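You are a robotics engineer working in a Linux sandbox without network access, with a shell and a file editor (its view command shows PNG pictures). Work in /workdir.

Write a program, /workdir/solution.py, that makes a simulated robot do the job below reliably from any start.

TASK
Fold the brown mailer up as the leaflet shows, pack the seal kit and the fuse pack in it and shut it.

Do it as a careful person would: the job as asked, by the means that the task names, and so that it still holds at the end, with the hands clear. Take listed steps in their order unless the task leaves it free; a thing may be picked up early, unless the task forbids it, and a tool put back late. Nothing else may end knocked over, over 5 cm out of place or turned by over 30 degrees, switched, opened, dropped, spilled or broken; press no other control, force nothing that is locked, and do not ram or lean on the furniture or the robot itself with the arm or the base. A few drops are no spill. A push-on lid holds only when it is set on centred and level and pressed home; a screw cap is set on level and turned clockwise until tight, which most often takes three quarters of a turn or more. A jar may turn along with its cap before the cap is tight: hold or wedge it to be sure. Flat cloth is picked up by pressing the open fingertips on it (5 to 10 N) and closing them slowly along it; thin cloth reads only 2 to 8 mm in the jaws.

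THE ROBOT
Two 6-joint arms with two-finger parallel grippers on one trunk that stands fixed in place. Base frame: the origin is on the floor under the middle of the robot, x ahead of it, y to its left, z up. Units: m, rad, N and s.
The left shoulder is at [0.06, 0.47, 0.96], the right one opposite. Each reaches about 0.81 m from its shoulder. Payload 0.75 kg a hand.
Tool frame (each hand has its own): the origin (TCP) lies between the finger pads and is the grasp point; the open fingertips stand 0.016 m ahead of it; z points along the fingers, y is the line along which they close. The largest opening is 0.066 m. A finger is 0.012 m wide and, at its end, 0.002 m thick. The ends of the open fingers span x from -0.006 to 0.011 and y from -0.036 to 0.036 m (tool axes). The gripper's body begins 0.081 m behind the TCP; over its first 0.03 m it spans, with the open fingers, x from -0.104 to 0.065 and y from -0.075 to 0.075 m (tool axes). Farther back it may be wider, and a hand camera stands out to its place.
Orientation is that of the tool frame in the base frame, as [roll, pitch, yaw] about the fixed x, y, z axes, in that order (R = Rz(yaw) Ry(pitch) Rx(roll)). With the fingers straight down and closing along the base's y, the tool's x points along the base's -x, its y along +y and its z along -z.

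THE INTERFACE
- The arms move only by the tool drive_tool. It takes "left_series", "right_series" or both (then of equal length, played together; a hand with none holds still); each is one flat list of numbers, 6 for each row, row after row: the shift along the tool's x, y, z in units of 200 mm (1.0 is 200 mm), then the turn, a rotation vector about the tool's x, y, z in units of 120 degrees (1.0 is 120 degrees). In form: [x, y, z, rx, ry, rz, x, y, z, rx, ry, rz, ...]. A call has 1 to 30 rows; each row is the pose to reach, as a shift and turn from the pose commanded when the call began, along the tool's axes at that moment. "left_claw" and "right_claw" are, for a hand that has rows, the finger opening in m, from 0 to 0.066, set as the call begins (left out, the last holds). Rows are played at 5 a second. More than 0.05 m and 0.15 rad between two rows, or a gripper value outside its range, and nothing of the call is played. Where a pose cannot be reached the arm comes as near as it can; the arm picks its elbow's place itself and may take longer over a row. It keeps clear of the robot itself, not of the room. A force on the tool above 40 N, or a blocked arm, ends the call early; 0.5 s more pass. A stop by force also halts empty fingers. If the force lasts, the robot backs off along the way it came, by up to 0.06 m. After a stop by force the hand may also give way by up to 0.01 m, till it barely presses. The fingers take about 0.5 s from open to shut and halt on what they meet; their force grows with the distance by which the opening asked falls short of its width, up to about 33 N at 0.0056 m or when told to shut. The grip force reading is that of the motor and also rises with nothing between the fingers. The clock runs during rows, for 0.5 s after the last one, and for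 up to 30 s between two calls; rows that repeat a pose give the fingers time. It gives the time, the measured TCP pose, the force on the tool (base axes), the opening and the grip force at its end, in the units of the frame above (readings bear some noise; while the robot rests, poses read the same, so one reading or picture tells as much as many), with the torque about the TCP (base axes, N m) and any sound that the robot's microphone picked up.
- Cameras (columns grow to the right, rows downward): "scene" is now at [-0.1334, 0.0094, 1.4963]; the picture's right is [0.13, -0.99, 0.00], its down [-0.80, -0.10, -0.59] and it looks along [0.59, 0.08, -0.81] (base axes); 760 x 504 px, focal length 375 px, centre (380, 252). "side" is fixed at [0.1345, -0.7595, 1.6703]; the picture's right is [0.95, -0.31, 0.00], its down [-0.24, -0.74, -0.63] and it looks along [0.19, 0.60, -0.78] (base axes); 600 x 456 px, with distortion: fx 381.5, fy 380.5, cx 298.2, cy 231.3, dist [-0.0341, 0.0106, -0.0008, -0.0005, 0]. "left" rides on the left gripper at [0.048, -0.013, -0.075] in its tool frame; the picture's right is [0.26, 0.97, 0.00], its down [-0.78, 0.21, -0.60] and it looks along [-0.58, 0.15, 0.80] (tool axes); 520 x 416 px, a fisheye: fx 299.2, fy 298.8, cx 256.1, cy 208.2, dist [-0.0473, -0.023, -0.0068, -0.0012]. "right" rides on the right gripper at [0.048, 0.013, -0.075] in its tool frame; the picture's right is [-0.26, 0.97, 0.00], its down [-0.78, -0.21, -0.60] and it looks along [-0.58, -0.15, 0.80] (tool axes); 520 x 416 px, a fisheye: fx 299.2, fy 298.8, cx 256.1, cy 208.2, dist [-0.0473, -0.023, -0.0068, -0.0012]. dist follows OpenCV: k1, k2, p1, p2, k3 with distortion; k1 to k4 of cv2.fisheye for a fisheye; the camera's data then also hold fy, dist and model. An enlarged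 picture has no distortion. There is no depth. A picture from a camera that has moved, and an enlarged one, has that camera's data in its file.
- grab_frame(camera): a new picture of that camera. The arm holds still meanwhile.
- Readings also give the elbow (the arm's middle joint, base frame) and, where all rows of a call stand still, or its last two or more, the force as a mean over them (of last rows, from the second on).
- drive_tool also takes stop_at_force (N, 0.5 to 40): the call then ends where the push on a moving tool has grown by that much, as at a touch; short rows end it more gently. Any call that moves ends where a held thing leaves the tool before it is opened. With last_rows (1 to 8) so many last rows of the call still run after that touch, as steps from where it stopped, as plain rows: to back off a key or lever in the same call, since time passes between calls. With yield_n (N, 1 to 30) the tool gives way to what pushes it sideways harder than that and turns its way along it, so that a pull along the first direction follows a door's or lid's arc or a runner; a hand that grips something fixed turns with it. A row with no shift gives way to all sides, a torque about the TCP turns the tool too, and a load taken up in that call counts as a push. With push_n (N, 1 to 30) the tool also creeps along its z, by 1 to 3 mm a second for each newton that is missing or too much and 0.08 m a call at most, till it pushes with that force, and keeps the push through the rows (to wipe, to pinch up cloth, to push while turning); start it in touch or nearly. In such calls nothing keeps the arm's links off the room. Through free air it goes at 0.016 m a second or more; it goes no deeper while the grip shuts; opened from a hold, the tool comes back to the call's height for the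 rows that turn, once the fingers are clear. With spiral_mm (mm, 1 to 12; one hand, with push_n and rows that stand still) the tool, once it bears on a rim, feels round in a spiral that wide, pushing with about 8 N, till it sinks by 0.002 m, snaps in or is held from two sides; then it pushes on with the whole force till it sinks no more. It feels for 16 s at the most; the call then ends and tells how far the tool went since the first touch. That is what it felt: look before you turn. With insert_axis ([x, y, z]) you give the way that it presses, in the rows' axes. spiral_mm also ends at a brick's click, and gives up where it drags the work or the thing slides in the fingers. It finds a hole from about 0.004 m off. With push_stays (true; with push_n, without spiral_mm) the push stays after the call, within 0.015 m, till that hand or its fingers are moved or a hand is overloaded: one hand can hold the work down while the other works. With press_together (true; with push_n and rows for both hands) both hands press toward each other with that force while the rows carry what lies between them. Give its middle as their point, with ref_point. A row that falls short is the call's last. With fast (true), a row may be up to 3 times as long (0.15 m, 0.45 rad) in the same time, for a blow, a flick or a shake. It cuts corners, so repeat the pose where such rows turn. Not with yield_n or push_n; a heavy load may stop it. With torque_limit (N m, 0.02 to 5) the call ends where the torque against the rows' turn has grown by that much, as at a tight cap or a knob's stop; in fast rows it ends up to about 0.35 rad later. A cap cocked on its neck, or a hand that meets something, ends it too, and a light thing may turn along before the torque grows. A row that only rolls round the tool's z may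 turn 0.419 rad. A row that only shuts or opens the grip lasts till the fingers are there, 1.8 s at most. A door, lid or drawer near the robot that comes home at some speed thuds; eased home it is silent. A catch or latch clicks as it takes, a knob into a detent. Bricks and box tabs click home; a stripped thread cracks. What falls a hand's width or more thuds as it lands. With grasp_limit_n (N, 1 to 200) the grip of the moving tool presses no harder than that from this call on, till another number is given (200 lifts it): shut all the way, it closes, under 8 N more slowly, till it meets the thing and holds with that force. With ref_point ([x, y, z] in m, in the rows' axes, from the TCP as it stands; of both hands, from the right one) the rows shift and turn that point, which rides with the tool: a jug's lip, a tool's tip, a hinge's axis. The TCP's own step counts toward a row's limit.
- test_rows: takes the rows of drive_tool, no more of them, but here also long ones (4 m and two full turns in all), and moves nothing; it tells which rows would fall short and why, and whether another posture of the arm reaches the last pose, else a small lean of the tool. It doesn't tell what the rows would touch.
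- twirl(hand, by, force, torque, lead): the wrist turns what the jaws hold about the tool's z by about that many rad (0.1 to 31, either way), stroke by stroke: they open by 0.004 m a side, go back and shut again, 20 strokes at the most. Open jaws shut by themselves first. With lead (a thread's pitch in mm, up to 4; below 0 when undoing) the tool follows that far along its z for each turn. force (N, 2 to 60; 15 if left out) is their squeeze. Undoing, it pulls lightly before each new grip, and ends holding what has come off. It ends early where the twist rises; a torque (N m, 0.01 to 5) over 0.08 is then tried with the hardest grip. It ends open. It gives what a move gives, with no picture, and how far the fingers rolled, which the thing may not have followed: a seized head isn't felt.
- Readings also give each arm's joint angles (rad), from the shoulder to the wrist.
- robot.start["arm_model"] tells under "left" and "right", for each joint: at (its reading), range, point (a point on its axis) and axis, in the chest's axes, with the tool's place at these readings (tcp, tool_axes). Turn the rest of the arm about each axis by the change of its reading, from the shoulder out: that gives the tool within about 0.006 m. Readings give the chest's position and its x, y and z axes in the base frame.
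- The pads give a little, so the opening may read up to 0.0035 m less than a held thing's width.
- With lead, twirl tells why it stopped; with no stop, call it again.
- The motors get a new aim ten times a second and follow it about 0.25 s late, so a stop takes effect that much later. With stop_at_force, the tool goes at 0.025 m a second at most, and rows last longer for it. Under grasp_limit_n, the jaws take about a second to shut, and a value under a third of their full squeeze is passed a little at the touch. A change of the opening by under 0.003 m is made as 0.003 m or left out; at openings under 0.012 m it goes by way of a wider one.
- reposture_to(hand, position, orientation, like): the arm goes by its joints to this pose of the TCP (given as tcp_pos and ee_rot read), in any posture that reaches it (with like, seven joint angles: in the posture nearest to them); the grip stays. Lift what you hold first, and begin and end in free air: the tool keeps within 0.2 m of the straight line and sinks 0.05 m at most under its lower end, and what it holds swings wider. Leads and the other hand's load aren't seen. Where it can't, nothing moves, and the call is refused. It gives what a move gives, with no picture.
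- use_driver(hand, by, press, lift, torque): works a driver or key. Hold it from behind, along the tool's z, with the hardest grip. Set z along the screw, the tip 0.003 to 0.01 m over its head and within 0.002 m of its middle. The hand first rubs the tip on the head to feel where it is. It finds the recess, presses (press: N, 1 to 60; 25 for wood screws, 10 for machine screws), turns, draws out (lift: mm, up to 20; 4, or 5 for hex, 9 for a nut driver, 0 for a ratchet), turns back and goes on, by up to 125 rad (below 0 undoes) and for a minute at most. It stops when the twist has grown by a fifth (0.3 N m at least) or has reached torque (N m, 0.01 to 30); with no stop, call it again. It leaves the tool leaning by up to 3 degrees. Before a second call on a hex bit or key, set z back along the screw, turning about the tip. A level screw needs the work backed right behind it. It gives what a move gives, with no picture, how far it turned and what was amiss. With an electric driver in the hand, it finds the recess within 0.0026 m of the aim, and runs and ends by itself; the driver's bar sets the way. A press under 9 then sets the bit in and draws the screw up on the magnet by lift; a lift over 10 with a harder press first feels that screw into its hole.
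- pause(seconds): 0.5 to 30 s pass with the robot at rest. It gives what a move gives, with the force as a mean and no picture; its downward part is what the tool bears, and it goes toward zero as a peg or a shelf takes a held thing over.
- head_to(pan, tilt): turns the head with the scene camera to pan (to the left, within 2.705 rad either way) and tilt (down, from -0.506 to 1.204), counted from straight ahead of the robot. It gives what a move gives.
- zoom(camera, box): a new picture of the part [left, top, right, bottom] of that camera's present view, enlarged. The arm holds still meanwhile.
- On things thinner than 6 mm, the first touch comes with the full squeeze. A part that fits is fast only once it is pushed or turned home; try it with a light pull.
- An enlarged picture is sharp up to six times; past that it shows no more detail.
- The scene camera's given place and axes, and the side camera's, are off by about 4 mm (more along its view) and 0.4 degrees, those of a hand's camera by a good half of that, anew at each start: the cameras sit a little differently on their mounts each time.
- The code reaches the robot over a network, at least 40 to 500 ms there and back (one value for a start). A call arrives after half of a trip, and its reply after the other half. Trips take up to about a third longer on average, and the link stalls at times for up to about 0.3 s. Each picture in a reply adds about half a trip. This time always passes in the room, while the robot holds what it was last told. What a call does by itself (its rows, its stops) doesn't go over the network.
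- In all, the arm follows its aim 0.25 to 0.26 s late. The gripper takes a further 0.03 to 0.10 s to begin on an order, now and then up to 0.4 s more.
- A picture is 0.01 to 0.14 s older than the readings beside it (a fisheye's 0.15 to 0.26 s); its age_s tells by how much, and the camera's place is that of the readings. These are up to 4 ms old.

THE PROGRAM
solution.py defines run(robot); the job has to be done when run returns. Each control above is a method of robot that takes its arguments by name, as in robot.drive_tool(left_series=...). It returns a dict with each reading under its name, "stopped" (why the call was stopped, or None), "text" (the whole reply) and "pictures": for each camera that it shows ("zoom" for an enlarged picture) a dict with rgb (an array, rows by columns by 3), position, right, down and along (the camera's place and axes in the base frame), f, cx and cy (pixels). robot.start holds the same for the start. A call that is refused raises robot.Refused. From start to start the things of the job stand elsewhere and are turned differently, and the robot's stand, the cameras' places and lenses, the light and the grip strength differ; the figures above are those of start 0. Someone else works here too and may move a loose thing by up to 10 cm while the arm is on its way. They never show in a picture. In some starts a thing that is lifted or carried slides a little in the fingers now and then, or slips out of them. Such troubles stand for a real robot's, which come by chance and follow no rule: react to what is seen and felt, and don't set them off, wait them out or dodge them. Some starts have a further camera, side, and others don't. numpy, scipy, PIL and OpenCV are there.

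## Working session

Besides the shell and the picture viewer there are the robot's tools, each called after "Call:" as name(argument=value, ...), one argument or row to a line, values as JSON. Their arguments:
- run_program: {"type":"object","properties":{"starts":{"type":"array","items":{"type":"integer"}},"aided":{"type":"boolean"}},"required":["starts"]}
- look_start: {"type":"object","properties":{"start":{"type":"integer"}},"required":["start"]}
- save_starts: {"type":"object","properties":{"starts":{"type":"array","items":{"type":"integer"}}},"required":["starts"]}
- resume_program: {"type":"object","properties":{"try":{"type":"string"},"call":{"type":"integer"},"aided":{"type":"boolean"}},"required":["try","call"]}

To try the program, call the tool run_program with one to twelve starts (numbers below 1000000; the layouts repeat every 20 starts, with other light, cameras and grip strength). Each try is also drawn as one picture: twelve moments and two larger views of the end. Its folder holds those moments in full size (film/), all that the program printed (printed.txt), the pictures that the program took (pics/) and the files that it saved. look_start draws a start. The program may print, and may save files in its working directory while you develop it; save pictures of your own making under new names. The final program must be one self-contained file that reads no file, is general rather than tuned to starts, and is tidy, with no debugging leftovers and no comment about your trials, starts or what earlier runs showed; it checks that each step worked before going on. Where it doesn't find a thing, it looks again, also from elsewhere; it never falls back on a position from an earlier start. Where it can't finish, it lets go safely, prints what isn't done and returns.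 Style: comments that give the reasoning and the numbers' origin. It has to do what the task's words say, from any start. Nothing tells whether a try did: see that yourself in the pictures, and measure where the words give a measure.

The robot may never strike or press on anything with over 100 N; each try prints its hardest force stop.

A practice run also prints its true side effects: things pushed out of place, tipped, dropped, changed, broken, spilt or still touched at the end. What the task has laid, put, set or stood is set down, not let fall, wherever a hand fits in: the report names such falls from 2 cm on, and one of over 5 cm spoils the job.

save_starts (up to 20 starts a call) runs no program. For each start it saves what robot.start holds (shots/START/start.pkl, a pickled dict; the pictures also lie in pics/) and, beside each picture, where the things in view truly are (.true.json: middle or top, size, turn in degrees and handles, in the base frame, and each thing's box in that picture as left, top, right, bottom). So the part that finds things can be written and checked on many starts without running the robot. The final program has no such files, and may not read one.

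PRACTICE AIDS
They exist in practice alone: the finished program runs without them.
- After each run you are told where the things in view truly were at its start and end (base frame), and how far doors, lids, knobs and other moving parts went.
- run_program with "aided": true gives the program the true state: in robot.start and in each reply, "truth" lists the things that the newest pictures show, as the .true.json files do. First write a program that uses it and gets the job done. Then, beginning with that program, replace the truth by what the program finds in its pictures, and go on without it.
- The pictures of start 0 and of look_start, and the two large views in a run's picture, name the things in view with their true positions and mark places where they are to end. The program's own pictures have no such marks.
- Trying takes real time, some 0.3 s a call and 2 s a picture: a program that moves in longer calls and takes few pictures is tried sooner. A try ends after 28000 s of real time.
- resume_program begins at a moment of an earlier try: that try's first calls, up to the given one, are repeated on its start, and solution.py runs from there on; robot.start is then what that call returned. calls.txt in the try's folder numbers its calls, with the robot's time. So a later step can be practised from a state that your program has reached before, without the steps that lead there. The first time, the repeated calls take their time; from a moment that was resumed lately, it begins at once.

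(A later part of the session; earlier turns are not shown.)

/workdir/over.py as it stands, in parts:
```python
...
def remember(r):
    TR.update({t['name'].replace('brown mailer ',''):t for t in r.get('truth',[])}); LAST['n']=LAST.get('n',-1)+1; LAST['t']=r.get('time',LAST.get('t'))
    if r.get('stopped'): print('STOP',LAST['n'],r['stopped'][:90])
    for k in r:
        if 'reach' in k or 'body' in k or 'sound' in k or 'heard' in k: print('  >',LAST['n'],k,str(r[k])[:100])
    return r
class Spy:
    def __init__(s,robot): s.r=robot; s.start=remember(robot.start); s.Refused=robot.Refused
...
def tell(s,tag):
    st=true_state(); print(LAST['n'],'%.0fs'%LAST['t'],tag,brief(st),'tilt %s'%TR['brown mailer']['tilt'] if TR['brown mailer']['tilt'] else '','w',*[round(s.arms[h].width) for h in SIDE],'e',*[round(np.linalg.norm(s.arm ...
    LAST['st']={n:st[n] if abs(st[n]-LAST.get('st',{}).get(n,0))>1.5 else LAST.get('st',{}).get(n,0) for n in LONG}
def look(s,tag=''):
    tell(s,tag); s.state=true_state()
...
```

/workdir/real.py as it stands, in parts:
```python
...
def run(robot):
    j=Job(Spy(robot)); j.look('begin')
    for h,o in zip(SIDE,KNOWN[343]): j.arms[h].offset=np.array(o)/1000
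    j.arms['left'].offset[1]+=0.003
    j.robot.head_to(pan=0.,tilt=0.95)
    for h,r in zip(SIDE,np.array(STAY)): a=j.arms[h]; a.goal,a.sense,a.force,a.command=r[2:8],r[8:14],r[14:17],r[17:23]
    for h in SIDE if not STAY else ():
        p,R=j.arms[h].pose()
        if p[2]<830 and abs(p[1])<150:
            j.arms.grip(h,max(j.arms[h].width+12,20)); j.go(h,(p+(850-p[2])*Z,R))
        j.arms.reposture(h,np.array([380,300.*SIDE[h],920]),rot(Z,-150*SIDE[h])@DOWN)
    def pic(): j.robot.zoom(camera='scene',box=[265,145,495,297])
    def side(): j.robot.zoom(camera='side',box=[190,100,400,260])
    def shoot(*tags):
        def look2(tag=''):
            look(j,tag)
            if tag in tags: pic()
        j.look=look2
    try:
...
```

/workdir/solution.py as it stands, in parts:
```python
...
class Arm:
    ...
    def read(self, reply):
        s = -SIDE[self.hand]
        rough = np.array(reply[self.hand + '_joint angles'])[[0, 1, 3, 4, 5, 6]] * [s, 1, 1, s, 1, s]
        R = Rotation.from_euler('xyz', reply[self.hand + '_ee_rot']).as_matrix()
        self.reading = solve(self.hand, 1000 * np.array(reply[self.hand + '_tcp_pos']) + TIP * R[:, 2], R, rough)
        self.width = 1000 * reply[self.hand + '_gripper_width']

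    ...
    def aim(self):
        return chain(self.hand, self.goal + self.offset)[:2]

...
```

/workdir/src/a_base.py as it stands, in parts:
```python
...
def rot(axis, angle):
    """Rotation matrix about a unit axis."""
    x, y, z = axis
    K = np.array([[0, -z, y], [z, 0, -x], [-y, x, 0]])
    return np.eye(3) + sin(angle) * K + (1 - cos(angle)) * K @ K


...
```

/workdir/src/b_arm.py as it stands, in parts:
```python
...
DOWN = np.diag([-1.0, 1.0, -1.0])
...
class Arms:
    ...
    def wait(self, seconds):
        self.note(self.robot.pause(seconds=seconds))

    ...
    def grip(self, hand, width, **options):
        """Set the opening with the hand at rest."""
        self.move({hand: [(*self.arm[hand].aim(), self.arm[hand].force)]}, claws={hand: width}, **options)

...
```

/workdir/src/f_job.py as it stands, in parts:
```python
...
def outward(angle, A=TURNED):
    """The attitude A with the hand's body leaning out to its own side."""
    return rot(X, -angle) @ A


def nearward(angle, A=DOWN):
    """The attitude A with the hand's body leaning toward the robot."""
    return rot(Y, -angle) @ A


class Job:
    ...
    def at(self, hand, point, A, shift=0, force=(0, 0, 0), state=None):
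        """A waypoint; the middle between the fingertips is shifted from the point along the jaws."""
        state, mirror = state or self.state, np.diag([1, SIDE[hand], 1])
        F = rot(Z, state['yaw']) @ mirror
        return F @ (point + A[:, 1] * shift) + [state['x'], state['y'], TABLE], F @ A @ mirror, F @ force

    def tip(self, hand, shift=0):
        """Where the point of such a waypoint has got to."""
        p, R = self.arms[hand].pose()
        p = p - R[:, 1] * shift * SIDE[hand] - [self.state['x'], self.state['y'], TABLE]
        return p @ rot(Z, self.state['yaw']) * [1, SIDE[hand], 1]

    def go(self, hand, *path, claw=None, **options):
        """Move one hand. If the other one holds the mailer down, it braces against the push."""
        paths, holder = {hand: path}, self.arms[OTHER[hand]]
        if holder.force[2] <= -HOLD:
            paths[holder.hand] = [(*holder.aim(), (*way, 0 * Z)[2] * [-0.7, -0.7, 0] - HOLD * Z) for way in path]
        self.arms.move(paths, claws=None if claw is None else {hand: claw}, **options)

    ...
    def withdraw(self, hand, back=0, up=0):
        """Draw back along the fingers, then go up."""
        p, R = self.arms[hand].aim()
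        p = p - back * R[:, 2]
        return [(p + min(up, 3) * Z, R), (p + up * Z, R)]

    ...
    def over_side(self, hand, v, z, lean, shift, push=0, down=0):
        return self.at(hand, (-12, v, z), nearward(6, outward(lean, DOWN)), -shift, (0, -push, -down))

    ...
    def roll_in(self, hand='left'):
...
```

Call:
resume_program(
  try="037_start6",
  call=113,
  aided=true,
)

```text
start 6: the program ran to its end; ended at 278 s after 16 calls; force stops 0; side effects: spares mailer right back ear is still touched; spares mailer left side is still touched; spares mailer left inner is still touched; picture: runs/040_start6/film.png
truly, at the start (base frame, m): brown mailer middle [0.343, -0.005, 0.741], turned -83.0 degrees; seal kit middle [0.539, 0.279, 0.749], turned 55.0 degrees; brown mailer inside top [0.347, -0.004, 0.743], turned -83.0 degrees; fuse pack middle [0.5, -0.23, 0.749], turned -88.0 degrees; brown mailer left outer wall middle [0.327, 0.124, 0.741], turned to -0.0 degrees (shut 90.0, open 0.0); brown mailer left wall top middle [0.323, 0.159, 0.741], turned to 0.0 degrees (shut 90.0, open 0.0); brown mailer left inner wall middle [0.318, 0.193, 0.741], turned to 0.0 degrees (shut 90.0, open 0.0); brown mailer left back ear middle [0.416, 0.126, 0.741], turned to 0.0 degrees (shut 90.0, open 0.0); brown mailer left front ear middle [0.239, 0.104, 0.741], turned to -0.0 degrees (shut 90.0, open 0.0); brown mailer back wall middle [0.433, 0.006, 0.741], turned to -0.0 degrees (shut 90.0, open 0.0); brown mailer front wall middle [0.253, -0.016, 0.741], turned to 0.0 degrees (shut 90.0, open 0.0); brown mailer left lid wing middle [0.508, 0.127, 0.741], turned to 0.0 degrees (shut 90.0, open 0.0); brown mailer lid middle [0.521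, 0.017, 0.741], turned to -0.0 degrees (shut 90.0, open 0.0); brown mailer right outer wall middle [0.359, -0.134, 0.741], turned to -0.0 degrees (shut 90.0, open 0.0); brown mailer right back ear middle [0.446, -0.114, 0.741], turned to 0.0 degrees (shut 90.0, open 0.0); brown mailer right front ear middle [0.269, -0.136, 0.741], turned to -0.0 degrees (shut 90.0, open 0.0)
truly, at the end (base frame, m): brown mailer middle [0.399, -0.004, 0.741], turned -89.0 degrees; seal kit middle [0.545, 0.275, 0.749], turned 57.0 degrees; brown mailer inside top [0.403, -0.004, 0.743], turned -89.0 degrees; fuse pack middle [0.5, -0.23, 0.749], turned -88.0 degrees; brown mailer left wall top middle [0.398, 0.101, 0.805], turned to 84.9 degrees (shut 90.0, open 0.0); brown mailer right back ear middle [0.464, -0.124, 0.772], turned to -12.2 degrees (shut 90.0, open 0.0); brown mailer left outer wall middle [0.398, 0.1, 0.773], turned to 80.9 degrees (shut 90.0, open 0.0); brown mailer left inner wall middle [0.399, 0.067, 0.799], turned to 25.1 degrees (shut 90.0, open 0.0); brown mailer left front ear middle [0.364, 0.091, 0.773], turned to 89.6 degrees (shut 90.0, open 0.0); brown mailer left back ear middle [0.43, 0.092, 0.771], turned to 89.2 degrees (shut 90.0, open 0.0); brown mailer right lid wing middle [0.478, -0.113, 0.859], turned to -0.6 degrees (shut 90.0, open 0.0); brown mailer right outer wall middle [0.401, -0.134, 0.742], turned to 0.3 degrees (shut 90.0, open 0.0); brown mailer right wall top middle [0.401, -0.169, 0.742], turned to -0.0 degrees (shut 90.0, open 0.0); brown mailer left lid wing middle [0.476, 0.107, 0.859], turned to -1.0 degrees (shut 90.0, open 0.0); brown mailer right inner wall middle [0.401, -0.203, 0.742], turned to 0.0 degrees (shut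 90.0, open 0.0); brown mailer back wall middle [0.457, -0.003, 0.773], turned to 91.6 degrees (shut 90.0, open 0.0)
truly, parts that move: brown mailer left outer wall turns from 90 (shut) to 0 (open) degrees: -0 at the start, -0 to 97.1 on the way, 80.9 at the end; brown mailer left wall top turns from 90 (shut) to 0 (open) degrees: 0 at the start, 0 to 84.9 on the way, 84.9 at the end; brown mailer left inner wall turns from 90 (shut) to 0 (open) degrees: 0 at the start, 0 to 55.1 on the way, 25.1 at the end; brown mailer left back ear turns from 90 (shut) to 0 (open) degrees: 0 at the start, 0 to 110.7 on the way, 89.2 at the end; brown mailer left front ear turns from 90 (shut) to 0 (open) degrees: -0 at the start, -0 to 110.9 on the way, 89.6 at the end; brown mailer back wall turns from 90 (shut) to 0 (open) degrees: -0 at the start, -0 to 92.3 on the way, 91.6 at the end; brown mailer front wall turns from 90 (shut) to 0 (open) degrees: 0 at the start, 0 to 92.3 on the way, 86.8 at the end; brown mailer left lid wing turns from 90 (shut) to 0 (open) degrees: 0 at the start, -1.1 to 0 on the way, -1 at the end
0 258s begin 401 -2 0.3 | front=87 lfe=90 lbe=90 lo=90 lt=46 li=55 rbe=-13  w 50 2 e 0 0
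2 260s a 400 -2 0.3 | lt=42 li=52  w 34 2 e 3 3
3 261s b 400 -3 0.3 | lt=36 li=43  w 22 2 e 2 3
4 262s c [ -9.5 100.1  64. ] 399 -4 0.6 | back=92 lt=29 li=34  w 12 2 e 3 3
6 264s press 4 [-10.1 102.   63.7] 399 -4 0.6 | lo=87  w 12 2 e 3 3
7 266s press 8 [-10.  103.5  62.9] 399 -4 0.6 | lo=85 lt=37  w 12 2 e 4 3
8 268s press 12 [-10.2 106.6  58.1] 399 -4 0.6 | lo=81 lt=61 li=44  w 14 2 e 8 3
9 270s press 16 [ -9.8 106.6  55.5] 399 -4 0.6 | lt=79 li=35  w 15 2 e 7 3
10 271s press 16 [ -9.6 106.2  55.5] 399 -4 0.6 |   w 15 2 e 7 3
11 273s press 20 [ -9.5 106.   55.2] 399 -4 0.6 | lt=80 li=32  w 15 2 e 6 3
12 274s press 20 [ -9.5 105.9  55.1] 399 -4 0.6 | li=31  w 15 2 e 6 3
13 276s press 22 [ -9.5 105.9  54.7] 399 -4 0.6 | lt=85 li=25  w 15 2 e 6 3
14 278s press 22 [ -9.3 105.7  54.7] 399 -4 0.6 |   w 15 2 e 6 3
16 278s end 399 -4 0.6 |   w 15 2 e 6 3
```

```bash
cd /workdir && cat > tmp/x.py <<'E'
to=lambda *a:j.over_side('left',*a)
j.go('left',to(100,57,50,6,3,18),speed=20,dwell=4); j.tell('in')
j.go('left',to(100,62,50,6,1,2),speed=30); j.tell('c')
j.arms.grip('left',30); j.tell('b')
j.arms.grip('left',50)
j.go('left',to(100,50,35,25),to(56, 64, 18, -25, 0, 1),speed=30); j.tell('a')
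j.roll_in()
j.arms.wait(2)
j.arms.grip('left',30)
j.look('open')
E
python real.py stay=040:16 tmp/x.py
```

```text
resume at call 129 (less trailing pictures)
```

Call:
resume_program(
  try="040_start6",
  call=129,
  aided=true,
)

```text
start 6: the program ran to its end; ended at 281 s after 2 calls; force stops 1, the hardest at 40 N; side effects: spares mailer right back ear is still touched; spares mailer left roll is still touched; picture: runs/041_start6/film.png
truly, at the start (base frame, m): brown mailer middle [0.343, -0.005, 0.741], turned -83.0 degrees; seal kit middle [0.539, 0.279, 0.749], turned 55.0 degrees; brown mailer inside top [0.347, -0.004, 0.743], turned -83.0 degrees; fuse pack middle [0.5, -0.23, 0.749], turned -88.0 degrees; brown mailer left outer wall middle [0.327, 0.124, 0.741], turned to -0.0 degrees (shut 90.0, open 0.0); brown mailer left wall top middle [0.323, 0.159, 0.741], turned to 0.0 degrees (shut 90.0, open 0.0); brown mailer left inner wall middle [0.318, 0.193, 0.741], turned to 0.0 degrees (shut 90.0, open 0.0); brown mailer left back ear middle [0.416, 0.126, 0.741], turned to 0.0 degrees (shut 90.0, open 0.0); brown mailer left front ear middle [0.239, 0.104, 0.741], turned to -0.0 degrees (shut 90.0, open 0.0); brown mailer back wall middle [0.433, 0.006, 0.741], turned to -0.0 degrees (shut 90.0, open 0.0); brown mailer front wall middle [0.253, -0.016, 0.741], turned to 0.0 degrees (shut 90.0, open 0.0); brown mailer left lid wing middle [0.508, 0.127, 0.741], turned to 0.0 degrees (shut 90.0, open 0.0); brown mailer lid middle [0.521, 0.017, 0.741], turned to -0.0 degrees (shut 90.0, open 0.0); brown mailer right outer wall middle [0.359, -0.134, 0.741], turned to -0.0 degrees (shut 90.0, open 0.0); brown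 mailer right back ear middle [0.446, -0.114, 0.741], turned to 0.0 degrees (shut 90.0, open 0.0); brown mailer right front ear middle [0.269, -0.136, 0.741], turned to -0.0 degrees (shut 90.0, open 0.0)
truly, at the end (base frame, m): brown mailer middle [0.399, -0.004, 0.741], turned -89.0 degrees; seal kit middle [0.545, 0.275, 0.749], turned 57.0 degrees; brown mailer inside top [0.403, -0.004, 0.743], turned -89.0 degrees; fuse pack middle [0.5, -0.23, 0.749], turned -88.0 degrees; brown mailer left wall top middle [0.398, 0.096, 0.805], turned to 76.2 degrees (shut 90.0, open 0.0); brown mailer right back ear middle [0.464, -0.124, 0.772], turned to -12.5 degrees (shut 90.0, open 0.0); brown mailer left outer wall middle [0.398, 0.097, 0.773], turned to 85.7 degrees (shut 90.0, open 0.0); brown mailer left inner wall middle [0.399, 0.062, 0.802], turned to 25.8 degrees (shut 90.0, open 0.0); brown mailer left front ear middle [0.364, 0.091, 0.773], turned to 89.0 degrees (shut 90.0, open 0.0); brown mailer right lid wing middle [0.478, -0.113, 0.859], turned to -0.6 degrees (shut 90.0, open 0.0); brown mailer right outer wall middle [0.401, -0.134, 0.742], turned to 0.3 degrees (shut 90.0, open 0.0); brown mailer right wall top middle [0.401, -0.169, 0.742], turned to -0.0 degrees (shut 90.0, open 0.0); brown mailer left lid wing middle [0.476, 0.107, 0.859], turned to -1.0 degrees (shut 90.0, open 0.0); brown mailer right inner wall middle [0.401, -0.203, 0.742], turned to 0.0 degrees (shut 90.0, open 0.0); brown mailer back wall middle [0.458, -0.003, 0.773], turned to 91.3 degrees (shut 90.0, open 0.0); brown mailer right front ear middle [0.336, -0.125, 0.771], turned to -6.7 degrees (shut 90.0, open 0.0)
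truly, parts that move: brown mailer left outer wall turns from 90 (shut) to 0 (open) degrees: -0 at the start, -0 to 89.9 on the way, 85.7 at the end; brown mailer left wall top turns from 90 (shut) to 0 (open) degrees: 0 at the start, 0 to 84.9 on the way, 76.2 at the end; brown mailer left inner wall turns from 90 (shut) to 0 (open) degrees: 0 at the start, 0 to 55 on the way, 25.8 at the end; brown mailer left back ear turns from 90 (shut) to 0 (open) degrees: 0 at the start, 0 to 0 on the way, 0 at the end; brown mailer left front ear turns from 90 (shut) to 0 (open) degrees: -0 at the start, -0 to 89.6 on the way, 89 at the end; brown mailer back wall turns from 90 (shut) to 0 (open) degrees: -0 at the start, -0 to 92.3 on the way, 91.3 at the end; brown mailer front wall turns from 90 (shut) to 0 (open) degrees: 0 at the start, 0 to 87.3 on the way, 86.3 at the end; brown mailer left lid wing turns from 90 (shut) to 0 (open) degrees: 0 at the start, -1.1 to 0 on the way, -1 at the end
0 278s begin 399 -4 0.6 | back=92 lfe=90 lo=81 lt=85 li=25 rfe=-7 rbe=-12  w 15 2 e 0 0
STOP 2 stopped in row 2 (left hand): the force on the tool passed its limit at 40 N (the readings
FAILED stopped in row 2 (left hand): the force on the tool passed its limit at 40 N (the readings are from after the stop); the commanded pose is now the measured one
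```

```bash
cd /workdir && sed -i '2d' tmp/x.py && python real.py stay=040:16 tmp/x.py
```

```text
resume at call 129 (less trailing pictures)
```

Call:
resume_program(
  try="040_start6",
  call=129,
  aided=true,
)

```text
start 6: the program ran to its end; ended at 281 s after 2 calls; force stops 1, the hardest at 40 N; side effects: spares mailer right back ear is still touched; spares mailer left roll is still touched; spares mailer left inner is still touched; picture: runs/042_start6/film.png
truly, at the start (base frame, m): brown mailer middle [0.343, -0.005, 0.741], turned -83.0 degrees; seal kit middle [0.539, 0.279, 0.749], turned 55.0 degrees; brown mailer inside top [0.347, -0.004, 0.743], turned -83.0 degrees; fuse pack middle [0.5, -0.23, 0.749], turned -88.0 degrees; brown mailer left outer wall middle [0.327, 0.124, 0.741], turned to -0.0 degrees (shut 90.0, open 0.0); brown mailer left wall top middle [0.323, 0.159, 0.741], turned to 0.0 degrees (shut 90.0, open 0.0); brown mailer left inner wall middle [0.318, 0.193, 0.741], turned to 0.0 degrees (shut 90.0, open 0.0); brown mailer left back ear middle [0.416, 0.126, 0.741], turned to 0.0 degrees (shut 90.0, open 0.0); brown mailer left front ear middle [0.239, 0.104, 0.741], turned to -0.0 degrees (shut 90.0, open 0.0); brown mailer back wall middle [0.433, 0.006, 0.741], turned to -0.0 degrees (shut 90.0, open 0.0); brown mailer front wall middle [0.253, -0.016, 0.741], turned to 0.0 degrees (shut 90.0, open 0.0); brown mailer left lid wing middle [0.508, 0.127, 0.741], turned to 0.0 degrees (shut 90.0, open 0.0); brown mailer lid middle [0.521, 0.017, 0.741], turned to -0.0 degrees (shut 90.0, open 0.0); brown mailer right outer wall middle [0.359, -0.134, 0.741], turned to -0.0 degrees (shut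 90.0, open 0.0); brown mailer right back ear middle [0.446, -0.114, 0.741], turned to 0.0 degrees (shut 90.0, open 0.0); brown mailer right front ear middle [0.269, -0.136, 0.741], turned to -0.0 degrees (shut 90.0, open 0.0)
truly, at the end (base frame, m): brown mailer middle [0.399, -0.004, 0.741], turned -89.0 degrees; seal kit middle [0.545, 0.275, 0.749], turned 57.0 degrees; brown mailer inside top [0.403, -0.004, 0.743], turned -89.0 degrees; fuse pack middle [0.5, -0.23, 0.749], turned -88.0 degrees; brown mailer left wall top middle [0.398, 0.102, 0.806], turned to 65.3 degrees (shut 90.0, open 0.0); brown mailer right back ear middle [0.464, -0.124, 0.772], turned to -12.6 degrees (shut 90.0, open 0.0); brown mailer left outer wall middle [0.398, 0.1, 0.773], turned to 80.2 degrees (shut 90.0, open 0.0); brown mailer left inner wall middle [0.398, 0.069, 0.81], turned to 29.0 degrees (shut 90.0, open 0.0); brown mailer left front ear middle [0.363, 0.092, 0.773], turned to 88.2 degrees (shut 90.0, open 0.0); brown mailer right lid wing middle [0.478, -0.113, 0.859], turned to -0.6 degrees (shut 90.0, open 0.0); brown mailer right outer wall middle [0.401, -0.134, 0.742], turned to 0.3 degrees (shut 90.0, open 0.0); brown mailer right wall top middle [0.401, -0.169, 0.742], turned to -0.0 degrees (shut 90.0, open 0.0); brown mailer left lid wing middle [0.476, 0.107, 0.859], turned to -1.0 degrees (shut 90.0, open 0.0); brown mailer right inner wall middle [0.401, -0.203, 0.742], turned to 0.0 degrees (shut 90.0, open 0.0); brown mailer back wall middle [0.457, -0.003, 0.773], turned to 91.4 degrees (shut 90.0, open 0.0); brown mailer right front ear middle [0.336, -0.125, 0.771], turned to -6.7 degrees (shut 90.0, open 0.0)
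truly, parts that move: brown mailer left outer wall turns from 90 (shut) to 0 (open) degrees: -0 at the start, -0 to 84.6 on the way, 80.2 at the end; brown mailer left wall top turns from 90 (shut) to 0 (open) degrees: 0 at the start, 0 to 84.9 on the way, 65.3 at the end; brown mailer left inner wall turns from 90 (shut) to 0 (open) degrees: 0 at the start, 0 to 29 on the way, 29 at the end; brown mailer left back ear turns from 90 (shut) to 0 (open) degrees: 0 at the start, 0 to 0 on the way, 0 at the end; brown mailer left front ear turns from 90 (shut) to 0 (open) degrees: -0 at the start, -0 to 89.6 on the way, 88.2 at the end; brown mailer back wall turns from 90 (shut) to 0 (open) degrees: -0 at the start, -0 to 91.6 on the way, 91.4 at the end; brown mailer front wall turns from 90 (shut) to 0 (open) degrees: 0 at the start, 0 to 0 on the way, 0 at the end; brown mailer left lid wing turns from 90 (shut) to 0 (open) degrees: 0 at the start, -1 to 0 on the way, -1 at the end
0 278s begin 399 -4 0.6 | back=92 lfe=90 lo=81 lt=85 li=25 rfe=-7 rbe=-12  w 15 2 e 0 0
STOP 2 stopped in row 2 (left hand): the force on the tool passed its limit at 40 N (the readings
FAILED stopped in row 2 (left hand): the force on the tool passed its limit at 40 N (the readings are from after the stop); the commanded pose is now the measured one
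```

```bash
cd /workdir && cat > tmp/x.py <<'E'
to=lambda *a:j.over_side('left',*a)
j.go('right',(*j.arms['right'].aim(),np.array([-3,0,-12.])))
j.go('left',to(100,62,50,6,1,2),speed=30); j.tell('c')
j.arms.grip('left',50); j.tell('b')
j.go('left',to(100,50,35,25),to(56, 64, 18, -25, 0, 1),speed=30); j.tell('a')
j.roll_in()
j.arms.wait(2)
j.arms.grip('left',30)
j.look('open')
E
python real.py stay=042:2 tmp/x.py; python - <<'E'
s=open('/workdir/solution.py').read().replace("a.goal,a.sense,a.force,a.command=r[2:8],r[8:14],r[14:17],r[17:23]","pass"); open('/workdir/solution.py','w').write(s)
E
```

```text
resume at call 131 (less trailing pictures)
```

Call:
resume_program(
  try="042_start6",
  call=131,
  aided=true,
)

```text
start 6: the program ran to its end; ended at 297 s after 12 calls; force stops 1, the hardest at 40 N; side effects: spares mailer right back ear is still touched; spares mailer left inner is still touched; picture: runs/043_start6/film.png
truly, at the start (base frame, m): brown mailer middle [0.343, -0.005, 0.741], turned -83.0 degrees; seal kit middle [0.539, 0.279, 0.749], turned 55.0 degrees; brown mailer inside top [0.347, -0.004, 0.743], turned -83.0 degrees; fuse pack middle [0.5, -0.23, 0.749], turned -88.0 degrees; brown mailer left outer wall middle [0.327, 0.124, 0.741], turned to -0.0 degrees (shut 90.0, open 0.0); brown mailer left wall top middle [0.323, 0.159, 0.741], turned to 0.0 degrees (shut 90.0, open 0.0); brown mailer left inner wall middle [0.318, 0.193, 0.741], turned to 0.0 degrees (shut 90.0, open 0.0); brown mailer left back ear middle [0.416, 0.126, 0.741], turned to 0.0 degrees (shut 90.0, open 0.0); brown mailer left front ear middle [0.239, 0.104, 0.741], turned to -0.0 degrees (shut 90.0, open 0.0); brown mailer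 back wall middle [0.433, 0.006, 0.741], turned to -0.0 degrees (shut 90.0, open 0.0); brown mailer front wall middle [0.253, -0.016, 0.741], turned to 0.0 degrees (shut 90.0, open 0.0); brown mailer left lid wing middle [0.508, 0.127, 0.741], turned to 0.0 degrees (shut 90.0, open 0.0); brown mailer lid middle [0.521, 0.017, 0.741], turned to -0.0 degrees (shut 90.0, open 0.0); brown mailer right outer wall middle [0.359, -0.134, 0.741], turned to -0.0 degrees (shut 90.0, open 0.0); brown mailer right back ear middle [0.446, -0.114, 0.741], turned to 0.0 degrees (shut 90.0, open 0.0); brown mailer right front ear middle [0.269, -0.136, 0.741], turned to -0.0 degrees (shut 90.0, open 0.0)
truly, at the end (base frame, m): brown mailer middle [0.397, -0.006, 0.742], turned -89.0 degrees; seal kit middle [0.545, 0.275, 0.749], turned 57.0 degrees; brown mailer inside top [0.401, -0.006, 0.743], turned -89.0 degrees; fuse pack middle [0.5, -0.23, 0.749], turned -88.0 degrees; brown mailer left outer wall middle [0.395, 0.093, 0.773], turned to 88.9 degrees (shut 90.0, open 0.0); brown mailer left inner wall middle [0.395, 0.075, 0.776], turned to 67.2 degrees (shut 90.0, open 0.0); brown mailer right back ear middle [0.464, -0.125, 0.772], turned to -12.2 degrees (shut 90.0, open 0.0); brown mailer left wall top middle [0.395, 0.09, 0.805], turned to 91.5 degrees (shut 90.0, open 0.0); brown mailer left front ear middle [0.36, 0.088, 0.774], turned to 89.4 degrees (shut 90.0, open 0.0); brown mailer right lid wing middle [0.478, -0.115, 0.859], turned to -0.6 degrees (shut 90.0, open 0.0); brown mailer right outer wall middle [0.4, -0.136, 0.742], turned to 0.4 degrees (shut 90.0, open 0.0); brown mailer right wall top middle [0.401, -0.171, 0.742], turned to -0.0 degrees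 (shut 90.0, open 0.0); brown mailer front wall middle [0.336, -0.008, 0.773], turned to 85.6 degrees (shut 90.0, open 0.0); brown mailer right inner wall middle [0.402, -0.205, 0.742], turned to 0.0 degrees (shut 90.0, open 0.0); brown mailer back wall middle [0.456, -0.005, 0.773], turned to 91.2 degrees (shut 90.0, open 0.0); brown mailer left lid wing middle [0.473, 0.106, 0.859], turned to -1.0 degrees (shut 90.0, open 0.0)
truly, parts that move: brown mailer left outer wall turns from 90 (shut) to 0 (open) degrees: -0 at the start, -0 to 90.3 on the way, 88.9 at the end; brown mailer left wall top turns from 90 (shut) to 0 (open) degrees: 0 at the start, 0 to 96.4 on the way, 91.5 at the end; brown mailer left inner wall turns from 90 (shut) to 0 (open) degrees: 0 at the start, 0 to 70.1 on the way, 67.2 at the end; brown mailer left back ear turns from 90 (shut) to 0 (open) degrees: 0 at the start, 0 to 0 on the way, 0 at the end; brown mailer left front ear turns from 90 (shut) to 0 (open) degrees: -0 at the start, -0 to 89.8 on the way, 89.4 at the end; brown mailer back wall turns from 90 (shut) to 0 (open) degrees: -0 at the start, -0 to 92.3 on the way, 91.2 at the end; brown mailer front wall turns from 90 (shut) to 0 (open) degrees: 0 at the start, 0 to 86 on the way, 85.6 at the end; brown mailer left lid wing turns from 90 (shut) to 0 (open) degrees: 0 at the start, -1 to 0 on the way, -1 at the end
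STOP 0 stopped in row 2 (left hand): the force on the tool passed its limit at 40 N (the readings
0 281s begin 399 -4 0.6 | back=91 lfe=89 lo=85 lt=81 li=27 rfe=-7 rbe=-13  w 12 2 e 0 0
3 284s c 398 -5 1.2 | front=86 lo=88 lt=49 li=32  w 12 2 e 5 1
4 286s b 398 -5 1.5 | lo=78  w 50 2 e 6 1
5 288s a 398 -5 1.5 | lo=87 lt=59 li=36  w 50 2 e 6 1
6 289s down 397 -5 1.5 | lt=73 li=49  w 50 2 e 6 1
7 290s narrow 398 -6 1.2 | lo=90 lt=88 li=56  w 32 2 e 11 1
8 291s narrow 398 -6 1.2 | lt=96 li=64  w 22 2 e 12 2
10 293s pinched 398 -6 1.2 | lt=94 li=68  w 20 2 e 13 2
12 297s open 397 -6 1.5 | lt=92  w 30 2 e 12 2
```

```bash
cd /workdir && cat > tmp/x.py <<'E'
to=lambda *a:j.over_side('left',*a)
p,R=j.arms['right'].aim()
j.go('right',(p+3*X,R,np.array([0,0,-12.]))); pic(); j.look('relaxed')
j.go('left',to(52,58,12,-25,0,1),speed=30); j.tell('a')
j.go('left',to(52,48,6,-25,0,2),speed=30); j.tell('b')
j.go('left',to(52,38,0,-25,0,2),speed=30); j.tell('c')
j.go('left',to(100,30,0,20),claw=40,speed=30); j.tell('d')
j.go('left',to(100,26,0,15),claw=30,speed=30); j.tell('e')
j.go('left',to(100,26,0,10),claw=20,speed=30); j.tell('f')
j.go('left',to(100,26,0,7),claw=14,speed=30); j.tell('g')
j.go('left',to(100,25,0,5),speed=30)
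j.arms.grip('left',0); pic(); j.tell('h')
j.arms.grip('left',30)
j.look('open')
E
python real.py stay=037:24 tmp/x.py
```

```text
resume at call 114 (less trailing pictures)
```

Call:
resume_program(
  try="037_start6",
  call=113,
  aided=true,
)

```text
start 6: the program ran to its end; ended at 267 s after 9 calls; force stops 0; side effects: spares mailer right back ear is still touched; spares mailer left side is still touched; spares mailer left inner is still touched; picture: runs/044_start6/film.png
truly, at the start (base frame, m): brown mailer middle [0.343, -0.005, 0.741], turned -83.0 degrees; seal kit middle [0.539, 0.279, 0.749], turned 55.0 degrees; brown mailer inside top [0.347, -0.004, 0.743], turned -83.0 degrees; fuse pack middle [0.5, -0.23, 0.749], turned -88.0 degrees; brown mailer left outer wall middle [0.327, 0.124, 0.741], turned to -0.0 degrees (shut 90.0, open 0.0); brown mailer left wall top middle [0.323, 0.159, 0.741], turned to 0.0 degrees (shut 90.0, open 0.0); brown mailer left inner wall middle [0.318, 0.193, 0.741], turned to 0.0 degrees (shut 90.0, open 0.0); brown mailer left back ear middle [0.416, 0.126, 0.741], turned to 0.0 degrees (shut 90.0, open 0.0); brown mailer left front ear middle [0.239, 0.104, 0.741], turned to -0.0 degrees (shut 90.0, open 0.0); brown mailer back wall middle [0.433, 0.006, 0.741], turned to -0.0 degrees (shut 90.0, open 0.0); brown mailer front wall middle [0.253, -0.016, 0.741], turned to 0.0 degrees (shut 90.0, open 0.0); brown mailer left lid wing middle [0.508, 0.127, 0.741], turned to 0.0 degrees (shut 90.0, open 0.0); brown mailer lid middle [0.521, 0.017, 0.741], turned to -0.0 degrees (shut 90.0, open 0.0); brown mailer right outer wall middle [0.359, -0.134, 0.741], turned to -0.0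 degrees (shut 90.0, open 0.0); brown mailer right back ear middle [0.446, -0.114, 0.741], turned to 0.0 degrees (shut 90.0, open 0.0); brown mailer right front ear middle [0.269, -0.136, 0.741], turned to -0.0 degrees (shut 90.0, open 0.0)
truly, at the end (base frame, m): brown mailer middle [0.402, -0.001, 0.742], turned -90.0 degrees; seal kit middle [0.545, 0.275, 0.749], turned 57.0 degrees; brown mailer inside top [0.406, -0.001, 0.744], turned -90.0 degrees; fuse pack middle [0.5, -0.23, 0.749], turned -88.0 degrees; brown mailer left inner wall middle [0.403, 0.082, 0.778], turned to 83.9 degrees (shut 90.0, open 0.0); brown mailer left outer wall middle [0.403, 0.097, 0.775], turned to 88.8 degrees (shut 90.0, open 0.0); brown mailer left front ear middle [0.368, 0.094, 0.775], turned to 89.4 degrees (shut 90.0, open 0.0); brown mailer right back ear middle [0.467, -0.123, 0.771], turned to -14.5 degrees (shut 90.0, open 0.0); brown mailer left wall top middle [0.403, 0.094, 0.807], turned to 80.4 degrees (shut 90.0, open 0.0); brown mailer right lid wing middle [0.483, -0.113, 0.858], turned to -0.6 degrees (shut 90.0, open 0.0); brown mailer right outer wall middle [0.401, -0.131, 0.742], turned to 0.5 degrees (shut 90.0, open 0.0); brown mailer right wall top middle [0.401, -0.166, 0.742], turned to -0.0 degrees (shut 90.0, open 0.0); brown mailer front wall middle [0.341, -0.001, 0.773], turned to 86.4 degrees (shut 90.0, open 0.0); brown mailer right inner wall middle [0.401, -0.201, 0.742], turned to 0.0 degrees (shut 90.0, open 0.0); brown mailer back wall middle [0.461, -0.002, 0.774], turned to 89.5 degrees (shut 90.0, open 0.0); brown mailer left lid wing middle [0.485, 0.107, 0.86], turned to -1.1 degrees (shut 90.0, open 0.0)
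truly, parts that move: brown mailer left outer wall turns from 90 (shut) to 0 (open) degrees: -0 at the start, -0 to 90.4 on the way, 88.8 at the end; brown mailer left wall top turns from 90 (shut) to 0 (open) degrees: 0 at the start, 0 to 84 on the way, 80.4 at the end; brown mailer left inner wall turns from 90 (shut) to 0 (open) degrees: 0 at the start, 0 to 83.9 on the way, 83.9 at the end; brown mailer left back ear turns from 90 (shut) to 0 (open) degrees: 0 at the start, 0 to 0 on the way, 0 at the end; brown mailer left front ear turns from 90 (shut) to 0 (open) degrees: -0 at the start, -0 to 90 on the way, 89.4 at the end; brown mailer back wall turns from 90 (shut) to 0 (open) degrees: -0 at the start, -0 to 92.1 on the way, 89.5 at the end; brown mailer front wall turns from 90 (shut) to 0 (open) degrees: 0 at the start, 0 to 87.3 on the way, 86.4 at the end; brown mailer left lid wing turns from 90 (shut) to 0 (open) degrees: 0 at the start, -1.1 to 0 on the way, -1.1 at the end
0 258s begin 401 -2 0.3 | front=87 back=92 lfe=90 lo=90 lt=46 li=55 rbe=-13  w 50 2 e 0 0
3 260s relaxed 401 -2 0.3 | back=90 rbe=-15  w 50 2 e 1 3
4 261s a 401 -2 0.3 | lt=52  w 50 2 e 2 3
5 262s b 401 -2 0.3 | lt=61 li=58  w 50 2 e 1 3
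6 263s c 401 -2 0.3 | lt=70  w 50 2 e 1 3
7 264s d 401 -2 0.0 | lt=76 li=63  w 40 2 e 2 3
8 265s e 402 -1 -0.3 | lt=84 li=70  w 28 2 e 3 3
STOP 9 stopped in row 1 (left hand): the held thing left the tool; the commanded pose is now the 
FAILED stopped in row 1 (left hand): the held thing left the tool; the commanded pose is now the measured one
```

```bash
cd /workdir && cat > tmp/x.py <<'E'
to=lambda *a:j.over_side('left',*a)
j.go('left',to(54,30,0,-25,0,2),speed=30); j.tell('d')
j.go('right',j.arms['right'].aim())
j.arms.grip('right',30); j.go('right',*j.withdraw('right',back=60)); pic(); j.tell('let')
j.arms.grip('left',0,grasp_limit_n=30); pic(); j.tell('h')
j.arms.wait(1); j.tell('w')
j.arms.grip('left',14); j.tell('14')
j.arms.grip('left',30)
j.look('open')
E
python real.py stay=044:6 tmp/x.py
```

```text
resume at call 119 (less trailing pictures)
```

Call:
resume_program(
  try="044_start6",
  call=119,
  aided=true,
)

```text
start 6: the program ran to its end; ended at 277 s after 11 calls; force stops 0; side effects: none; picture: runs/045_start6/film.png
truly, at the start (base frame, m): brown mailer middle [0.343, -0.005, 0.741], turned -83.0 degrees; seal kit middle [0.539, 0.279, 0.749], turned 55.0 degrees; brown mailer inside top [0.347, -0.004, 0.743], turned -83.0 degrees; fuse pack middle [0.5, -0.23, 0.749], turned -88.0 degrees; brown mailer left outer wall middle [0.327, 0.124, 0.741], turned to -0.0 degrees (shut 90.0, open 0.0); brown mailer left wall top middle [0.323, 0.159, 0.741], turned to 0.0 degrees (shut 90.0, open 0.0); brown mailer left inner wall middle [0.318, 0.193, 0.741], turned to 0.0 degrees (shut 90.0, open 0.0); brown mailer left back ear middle [0.416, 0.126, 0.741], turned to 0.0 degrees (shut 90.0, open 0.0); brown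 mailer left front ear middle [0.239, 0.104, 0.741], turned to -0.0 degrees (shut 90.0, open 0.0); brown mailer back wall middle [0.433, 0.006, 0.741], turned to -0.0 degrees (shut 90.0, open 0.0); brown mailer front wall middle [0.253, -0.016, 0.741], turned to 0.0 degrees (shut 90.0, open 0.0); brown mailer left lid wing middle [0.508, 0.127, 0.741], turned to 0.0 degrees (shut 90.0, open 0.0); brown mailer lid middle [0.521, 0.017, 0.741], turned to -0.0 degrees (shut 90.0, open 0.0); brown mailer right outer wall middle [0.359, -0.134, 0.741], turned to -0.0 degrees (shut 90.0, open 0.0); brown mailer right back ear middle [0.446, -0.114, 0.741], turned to 0.0 degrees (shut 90.0, open 0.0); brown mailer right front ear middle [0.269, -0.136, 0.741], turned to -0.0 degrees (shut 90.0, open 0.0)
truly, at the end (base frame, m): brown mailer middle [0.405, -0.015, 0.741], turned -89.0 degrees; seal kit middle [0.545, 0.275, 0.749], turned 57.0 degrees; brown mailer inside top [0.409, -0.015, 0.743], turned -89.0 degrees; fuse pack middle [0.5, -0.23, 0.749], turned -88.0 degrees; brown mailer left front ear middle [0.369, 0.08, 0.773], turned to 89.5 degrees (shut 90.0, open 0.0); brown mailer left inner wall middle [0.404, 0.077, 0.775], turned to 104.4 degrees (shut 90.0, open 0.0); brown mailer left outer wall middle [0.404, 0.084, 0.773], turned to 89.7 degrees (shut 90.0, open 0.0); brown mailer left wall top middle [0.404, 0.08, 0.805], turned to 74.8 degrees (shut 90.0, open 0.0); brown mailer right lid wing middle [0.49, -0.124, 0.858], turned to -0.6 degrees (shut 90.0, open 0.0); brown mailer right back ear middle [0.472, -0.135, 0.771], turned to -13.4 degrees (shut 90.0, open 0.0); brown mailer front wall middle [0.344, -0.016, 0.773], turned to 86.3 degrees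 (shut 90.0, open 0.0); brown mailer right wall top middle [0.407, -0.18, 0.742], turned to -0.0 degrees (shut 90.0, open 0.0); brown mailer right outer wall middle [0.406, -0.145, 0.742], turned to 0.0 degrees (shut 90.0, open 0.0); brown mailer back wall middle [0.465, -0.014, 0.773], turned to 88.3 degrees (shut 90.0, open 0.0); brown mailer right inner wall middle [0.407, -0.214, 0.742], turned to 0.0 degrees (shut 90.0, open 0.0); brown mailer left lid wing middle [0.488, 0.096, 0.858], turned to -1.0 degrees (shut 90.0, open 0.0)
truly, parts that move: brown mailer left outer wall turns from 90 (shut) to 0 (open) degrees: -0 at the start, -0 to 90.4 on the way, 89.7 at the end; brown mailer left wall top turns from 90 (shut) to 0 (open) degrees: 0 at the start, 0 to 78.8 on the way, 74.8 at the end; brown mailer left inner wall turns from 90 (shut) to 0 (open) degrees: 0 at the start, 0 to 105.4 on the way, 104.4 at the end; brown mailer left back ear turns from 90 (shut) to 0 (open) degrees: 0 at the start, 0 to 0 on the way, 0 at the end; brown mailer left front ear turns from 90 (shut) to 0 (open) degrees: -0 at the start, -0 to 90 on the way, 89.5 at the end; brown mailer back wall turns from 90 (shut) to 0 (open) degrees: -0 at the start, -0 to 92.1 on the way, 88.3 at the end; brown mailer front wall turns from 90 (shut) to 0 (open) degrees: 0 at the start, 0 to 87.3 on the way, 86.3 at the end; brown mailer left lid wing turns from 90 (shut) to 0 (open) degrees: 0 at the start, -1.1 to 0 on the way, -1 at the end
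0 263s begin 401 -2 0.3 | front=87 back=90 lfe=90 lo=90 lt=70 li=60 rbe=-14  w 50 2 e 0 0
2 266s d 401 -2 0.3 | lo=87 lt=78 tilt 1 w 50 2 e 2 3
6 270s let 402 -1 0.0 |   w 50 30 e 2 3
8 272s h 405 -15 0.6 | lo=90 lt=75 li=105  w 8 30 e 3 2
9 274s w 405 -15 0.6 |   w 8 30 e 3 2
10 276s 14 405 -15 0.6 |   w 14 30 e 4 2
11 277s open 405 -15 0.6 |   w 30 30 e 5 2
```

```bash
cd /workdir
python - <<'E'
s=open('over.py').read()
s=s.replace("    return r\nclass Spy","    for l in r.get('text','').splitlines():\n        if any(w in l for w in('click','thud','crack','sound')): print('  >>',LAST['n'],l[:100])\n    return r\nclass Spy")
open('over.py','w').write(s)
E
cat > tmp/x.py <<'E'
j.go('left',*j.withdraw('left',up=55)); pic(); j.look('up')
A=nearward(4,outward(8,rot(Z,-90)@DOWN))
top=lambda z,f=0:j.at('left',(-5,94,z),A,force=(0,0,-f))
j.go('left',top(90),top(72),swing=[0],claw=0)
for f in(4,10,14,17,19): j.go('left',top(67,f),speed=15,dwell=3); j.tell('press %d %s'%(f,j.tip('left').round(1)))
j.arms.wait(5); j.tell('w')
j.go('left',top(70),top(110),j.at('left',(0,220,130),A)); pic(); j.look('off')
E
python real.py stay=045:11 tmp/x.py
```

```text
resume at call 130 (less trailing pictures)
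```

Call:
resume_program(
  try="045_start6",
  call=130,
  aided=true,
)

```text
start 6: the program ran to its end; ended at 299 s after 12 calls; force stops 0; side effects: none; picture: runs/046_start6/film.png
truly, at the start (base frame, m): brown mailer middle [0.343, -0.005, 0.741], turned -83.0 degrees; seal kit middle [0.539, 0.279, 0.749], turned 55.0 degrees; brown mailer inside top [0.347, -0.004, 0.743], turned -83.0 degrees; fuse pack middle [0.5, -0.23, 0.749], turned -88.0 degrees; brown mailer left outer wall middle [0.327, 0.124, 0.741], turned to -0.0 degrees (shut 90.0, open 0.0); brown mailer left wall top middle [0.323, 0.159, 0.741], turned to 0.0 degrees (shut 90.0, open 0.0); brown mailer left inner wall middle [0.318, 0.193, 0.741], turned to 0.0 degrees (shut 90.0, open 0.0); brown mailer left back ear middle [0.416, 0.126, 0.741], turned to 0.0 degrees (shut 90.0, open 0.0); brown mailer left front ear middle [0.239, 0.104, 0.741], turned to -0.0 degrees (shut 90.0, open 0.0); brown mailer back wall middle [0.433, 0.006, 0.741], turned to -0.0 degrees (shut 90.0, open 0.0); brown mailer front wall middle [0.253, -0.016, 0.741], turned to 0.0 degrees (shut 90.0, open 0.0); brown mailer left lid wing middle [0.508, 0.127, 0.741], turned to 0.0 degrees (shut 90.0, open 0.0); brown mailer lid middle [0.521, 0.017, 0.741], turned to -0.0 degrees (shut 90.0, open 0.0); brown mailer right outer wall middle [0.359, -0.134, 0.741], turned to -0.0 degrees (shut 90.0, open 0.0); brown mailer right back ear middle [0.446, -0.114, 0.741], turned to 0.0 degrees (shut 90.0, open 0.0); brown mailer right front ear middle [0.269, -0.136, 0.741], turned to -0.0 degrees (shut 90.0, open 0.0)
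truly, at the end (base frame, m): brown mailer middle [0.405, -0.015, 0.741], turned -89.0 degrees; seal kit middle [0.545, 0.275, 0.749], turned 57.0 degrees; brown mailer inside top [0.409, -0.015, 0.743], turned -89.0 degrees; fuse pack middle [0.5, -0.23, 0.749], turned -88.0 degrees; brown mailer right lid wing middle [0.49, -0.124, 0.858], turned to -0.6 degrees (shut 90.0, open 0.0); brown mailer right back ear middle [0.472, -0.135, 0.771], turned to -13.4 degrees (shut 90.0, open 0.0); brown mailer right wall top middle [0.407, -0.18, 0.742], turned to -0.0 degrees (shut 90.0, open 0.0); brown mailer right outer wall middle [0.406, -0.145, 0.742], turned to 0.0 degrees (shut 90.0, open 0.0); brown mailer right inner wall middle [0.407, -0.214, 0.742], turned to 0.0 degrees (shut 90.0, open 0.0); brown mailer left lid wing middle [0.488, 0.096, 0.858], turned to -1.0 degrees (shut 90.0, open 0.0); brown mailer left wall top middle [0.404, 0.08, 0.805], turned to 80.4 degrees (shut 90.0, open 0.0); brown mailer right front ear middle [0.343, -0.137, 0.772], turned to -6.7 degrees (shut 90.0, open 0.0); brown mailer lid middle [0.489, -0.014, 0.857], turned to -21.7 degrees (shut 90.0, open 0.0); brown mailer left outer wall middle [0.404, 0.084, 0.773], turned to 89.6 degrees (shut 90.0, open 0.0); brown mailer back wall middle [0.465, -0.014, 0.773], turned to 88.3 degrees (shut 90.0, open 0.0); brown mailer left inner wall middle [0.404, 0.076, 0.775], turned to 98.9 degrees (shut 90.0, open 0.0)
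truly, parts that move: brown mailer left outer wall turns from 90 (shut) to 0 (open) degrees: -0 at the start, -0 to 90.2 on the way, 89.6 at the end; brown mailer left wall top turns from 90 (shut) to 0 (open) degrees: 0 at the start, 0 to 80.4 on the way, 80.4 at the end; brown mailer left inner wall turns from 90 (shut) to 0 (open) degrees: 0 at the start, 0 to 105.4 on the way, 98.9 at the end; brown mailer left back ear turns from 90 (shut) to 0 (open) degrees: 0 at the start, 0 to 0 on the way, 0 at the end; brown mailer left front ear turns from 90 (shut) to 0 (open) degrees: -0 at the start, -0 to 89.8 on the way, 89.7 at the end; brown mailer back wall turns from 90 (shut) to 0 (open) degrees: -0 at the start, -0 to 90.4 on the way, 88.3 at the end; brown mailer front wall turns from 90 (shut) to 0 (open) degrees: 0 at the start, 0 to 87.9 on the way, 87.9 at the end; brown mailer left lid wing turns from 90 (shut) to 0 (open) degrees: 0 at the start, -1.1 to 0 on the way, -1 at the end
0 277s begin 405 -15 0.6 | front=86 back=88 lfe=90 lo=90 lt=75 li=104 rbe=-13  w 30 30 e 0 0
3 280s up 405 -15 0.6 |   w 30 30 e 3 2
  > 5 heard click, click
  >> 5 heard: click, click
5 284s press 4 [-4.7 95.2 66.1] 405 -15 0.6 | lt=80 li=99  w 0 30 e 2 2
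6 285s press 10 [-4.6 95.3 66.1] 405 -15 0.6 |   w 0 30 e 2 2
7 287s press 14 [-4.6 94.8 66.1] 405 -15 0.6 | front=88  w 0 30 e 1 2
8 288s press 17 [-4.6 95.6 66.2] 405 -15 0.6 |   w 0 30 e 2 2
9 290s press 19 [-4.5 95.2 66.1] 405 -15 0.6 |   w 0 30 e 2 2
10 295s w 405 -15 0.6 |   w 0 30 e 1 2
12 299s off 405 -15 0.6 | lid=-22 rfe=-7  w 0 30 e 2 2
```

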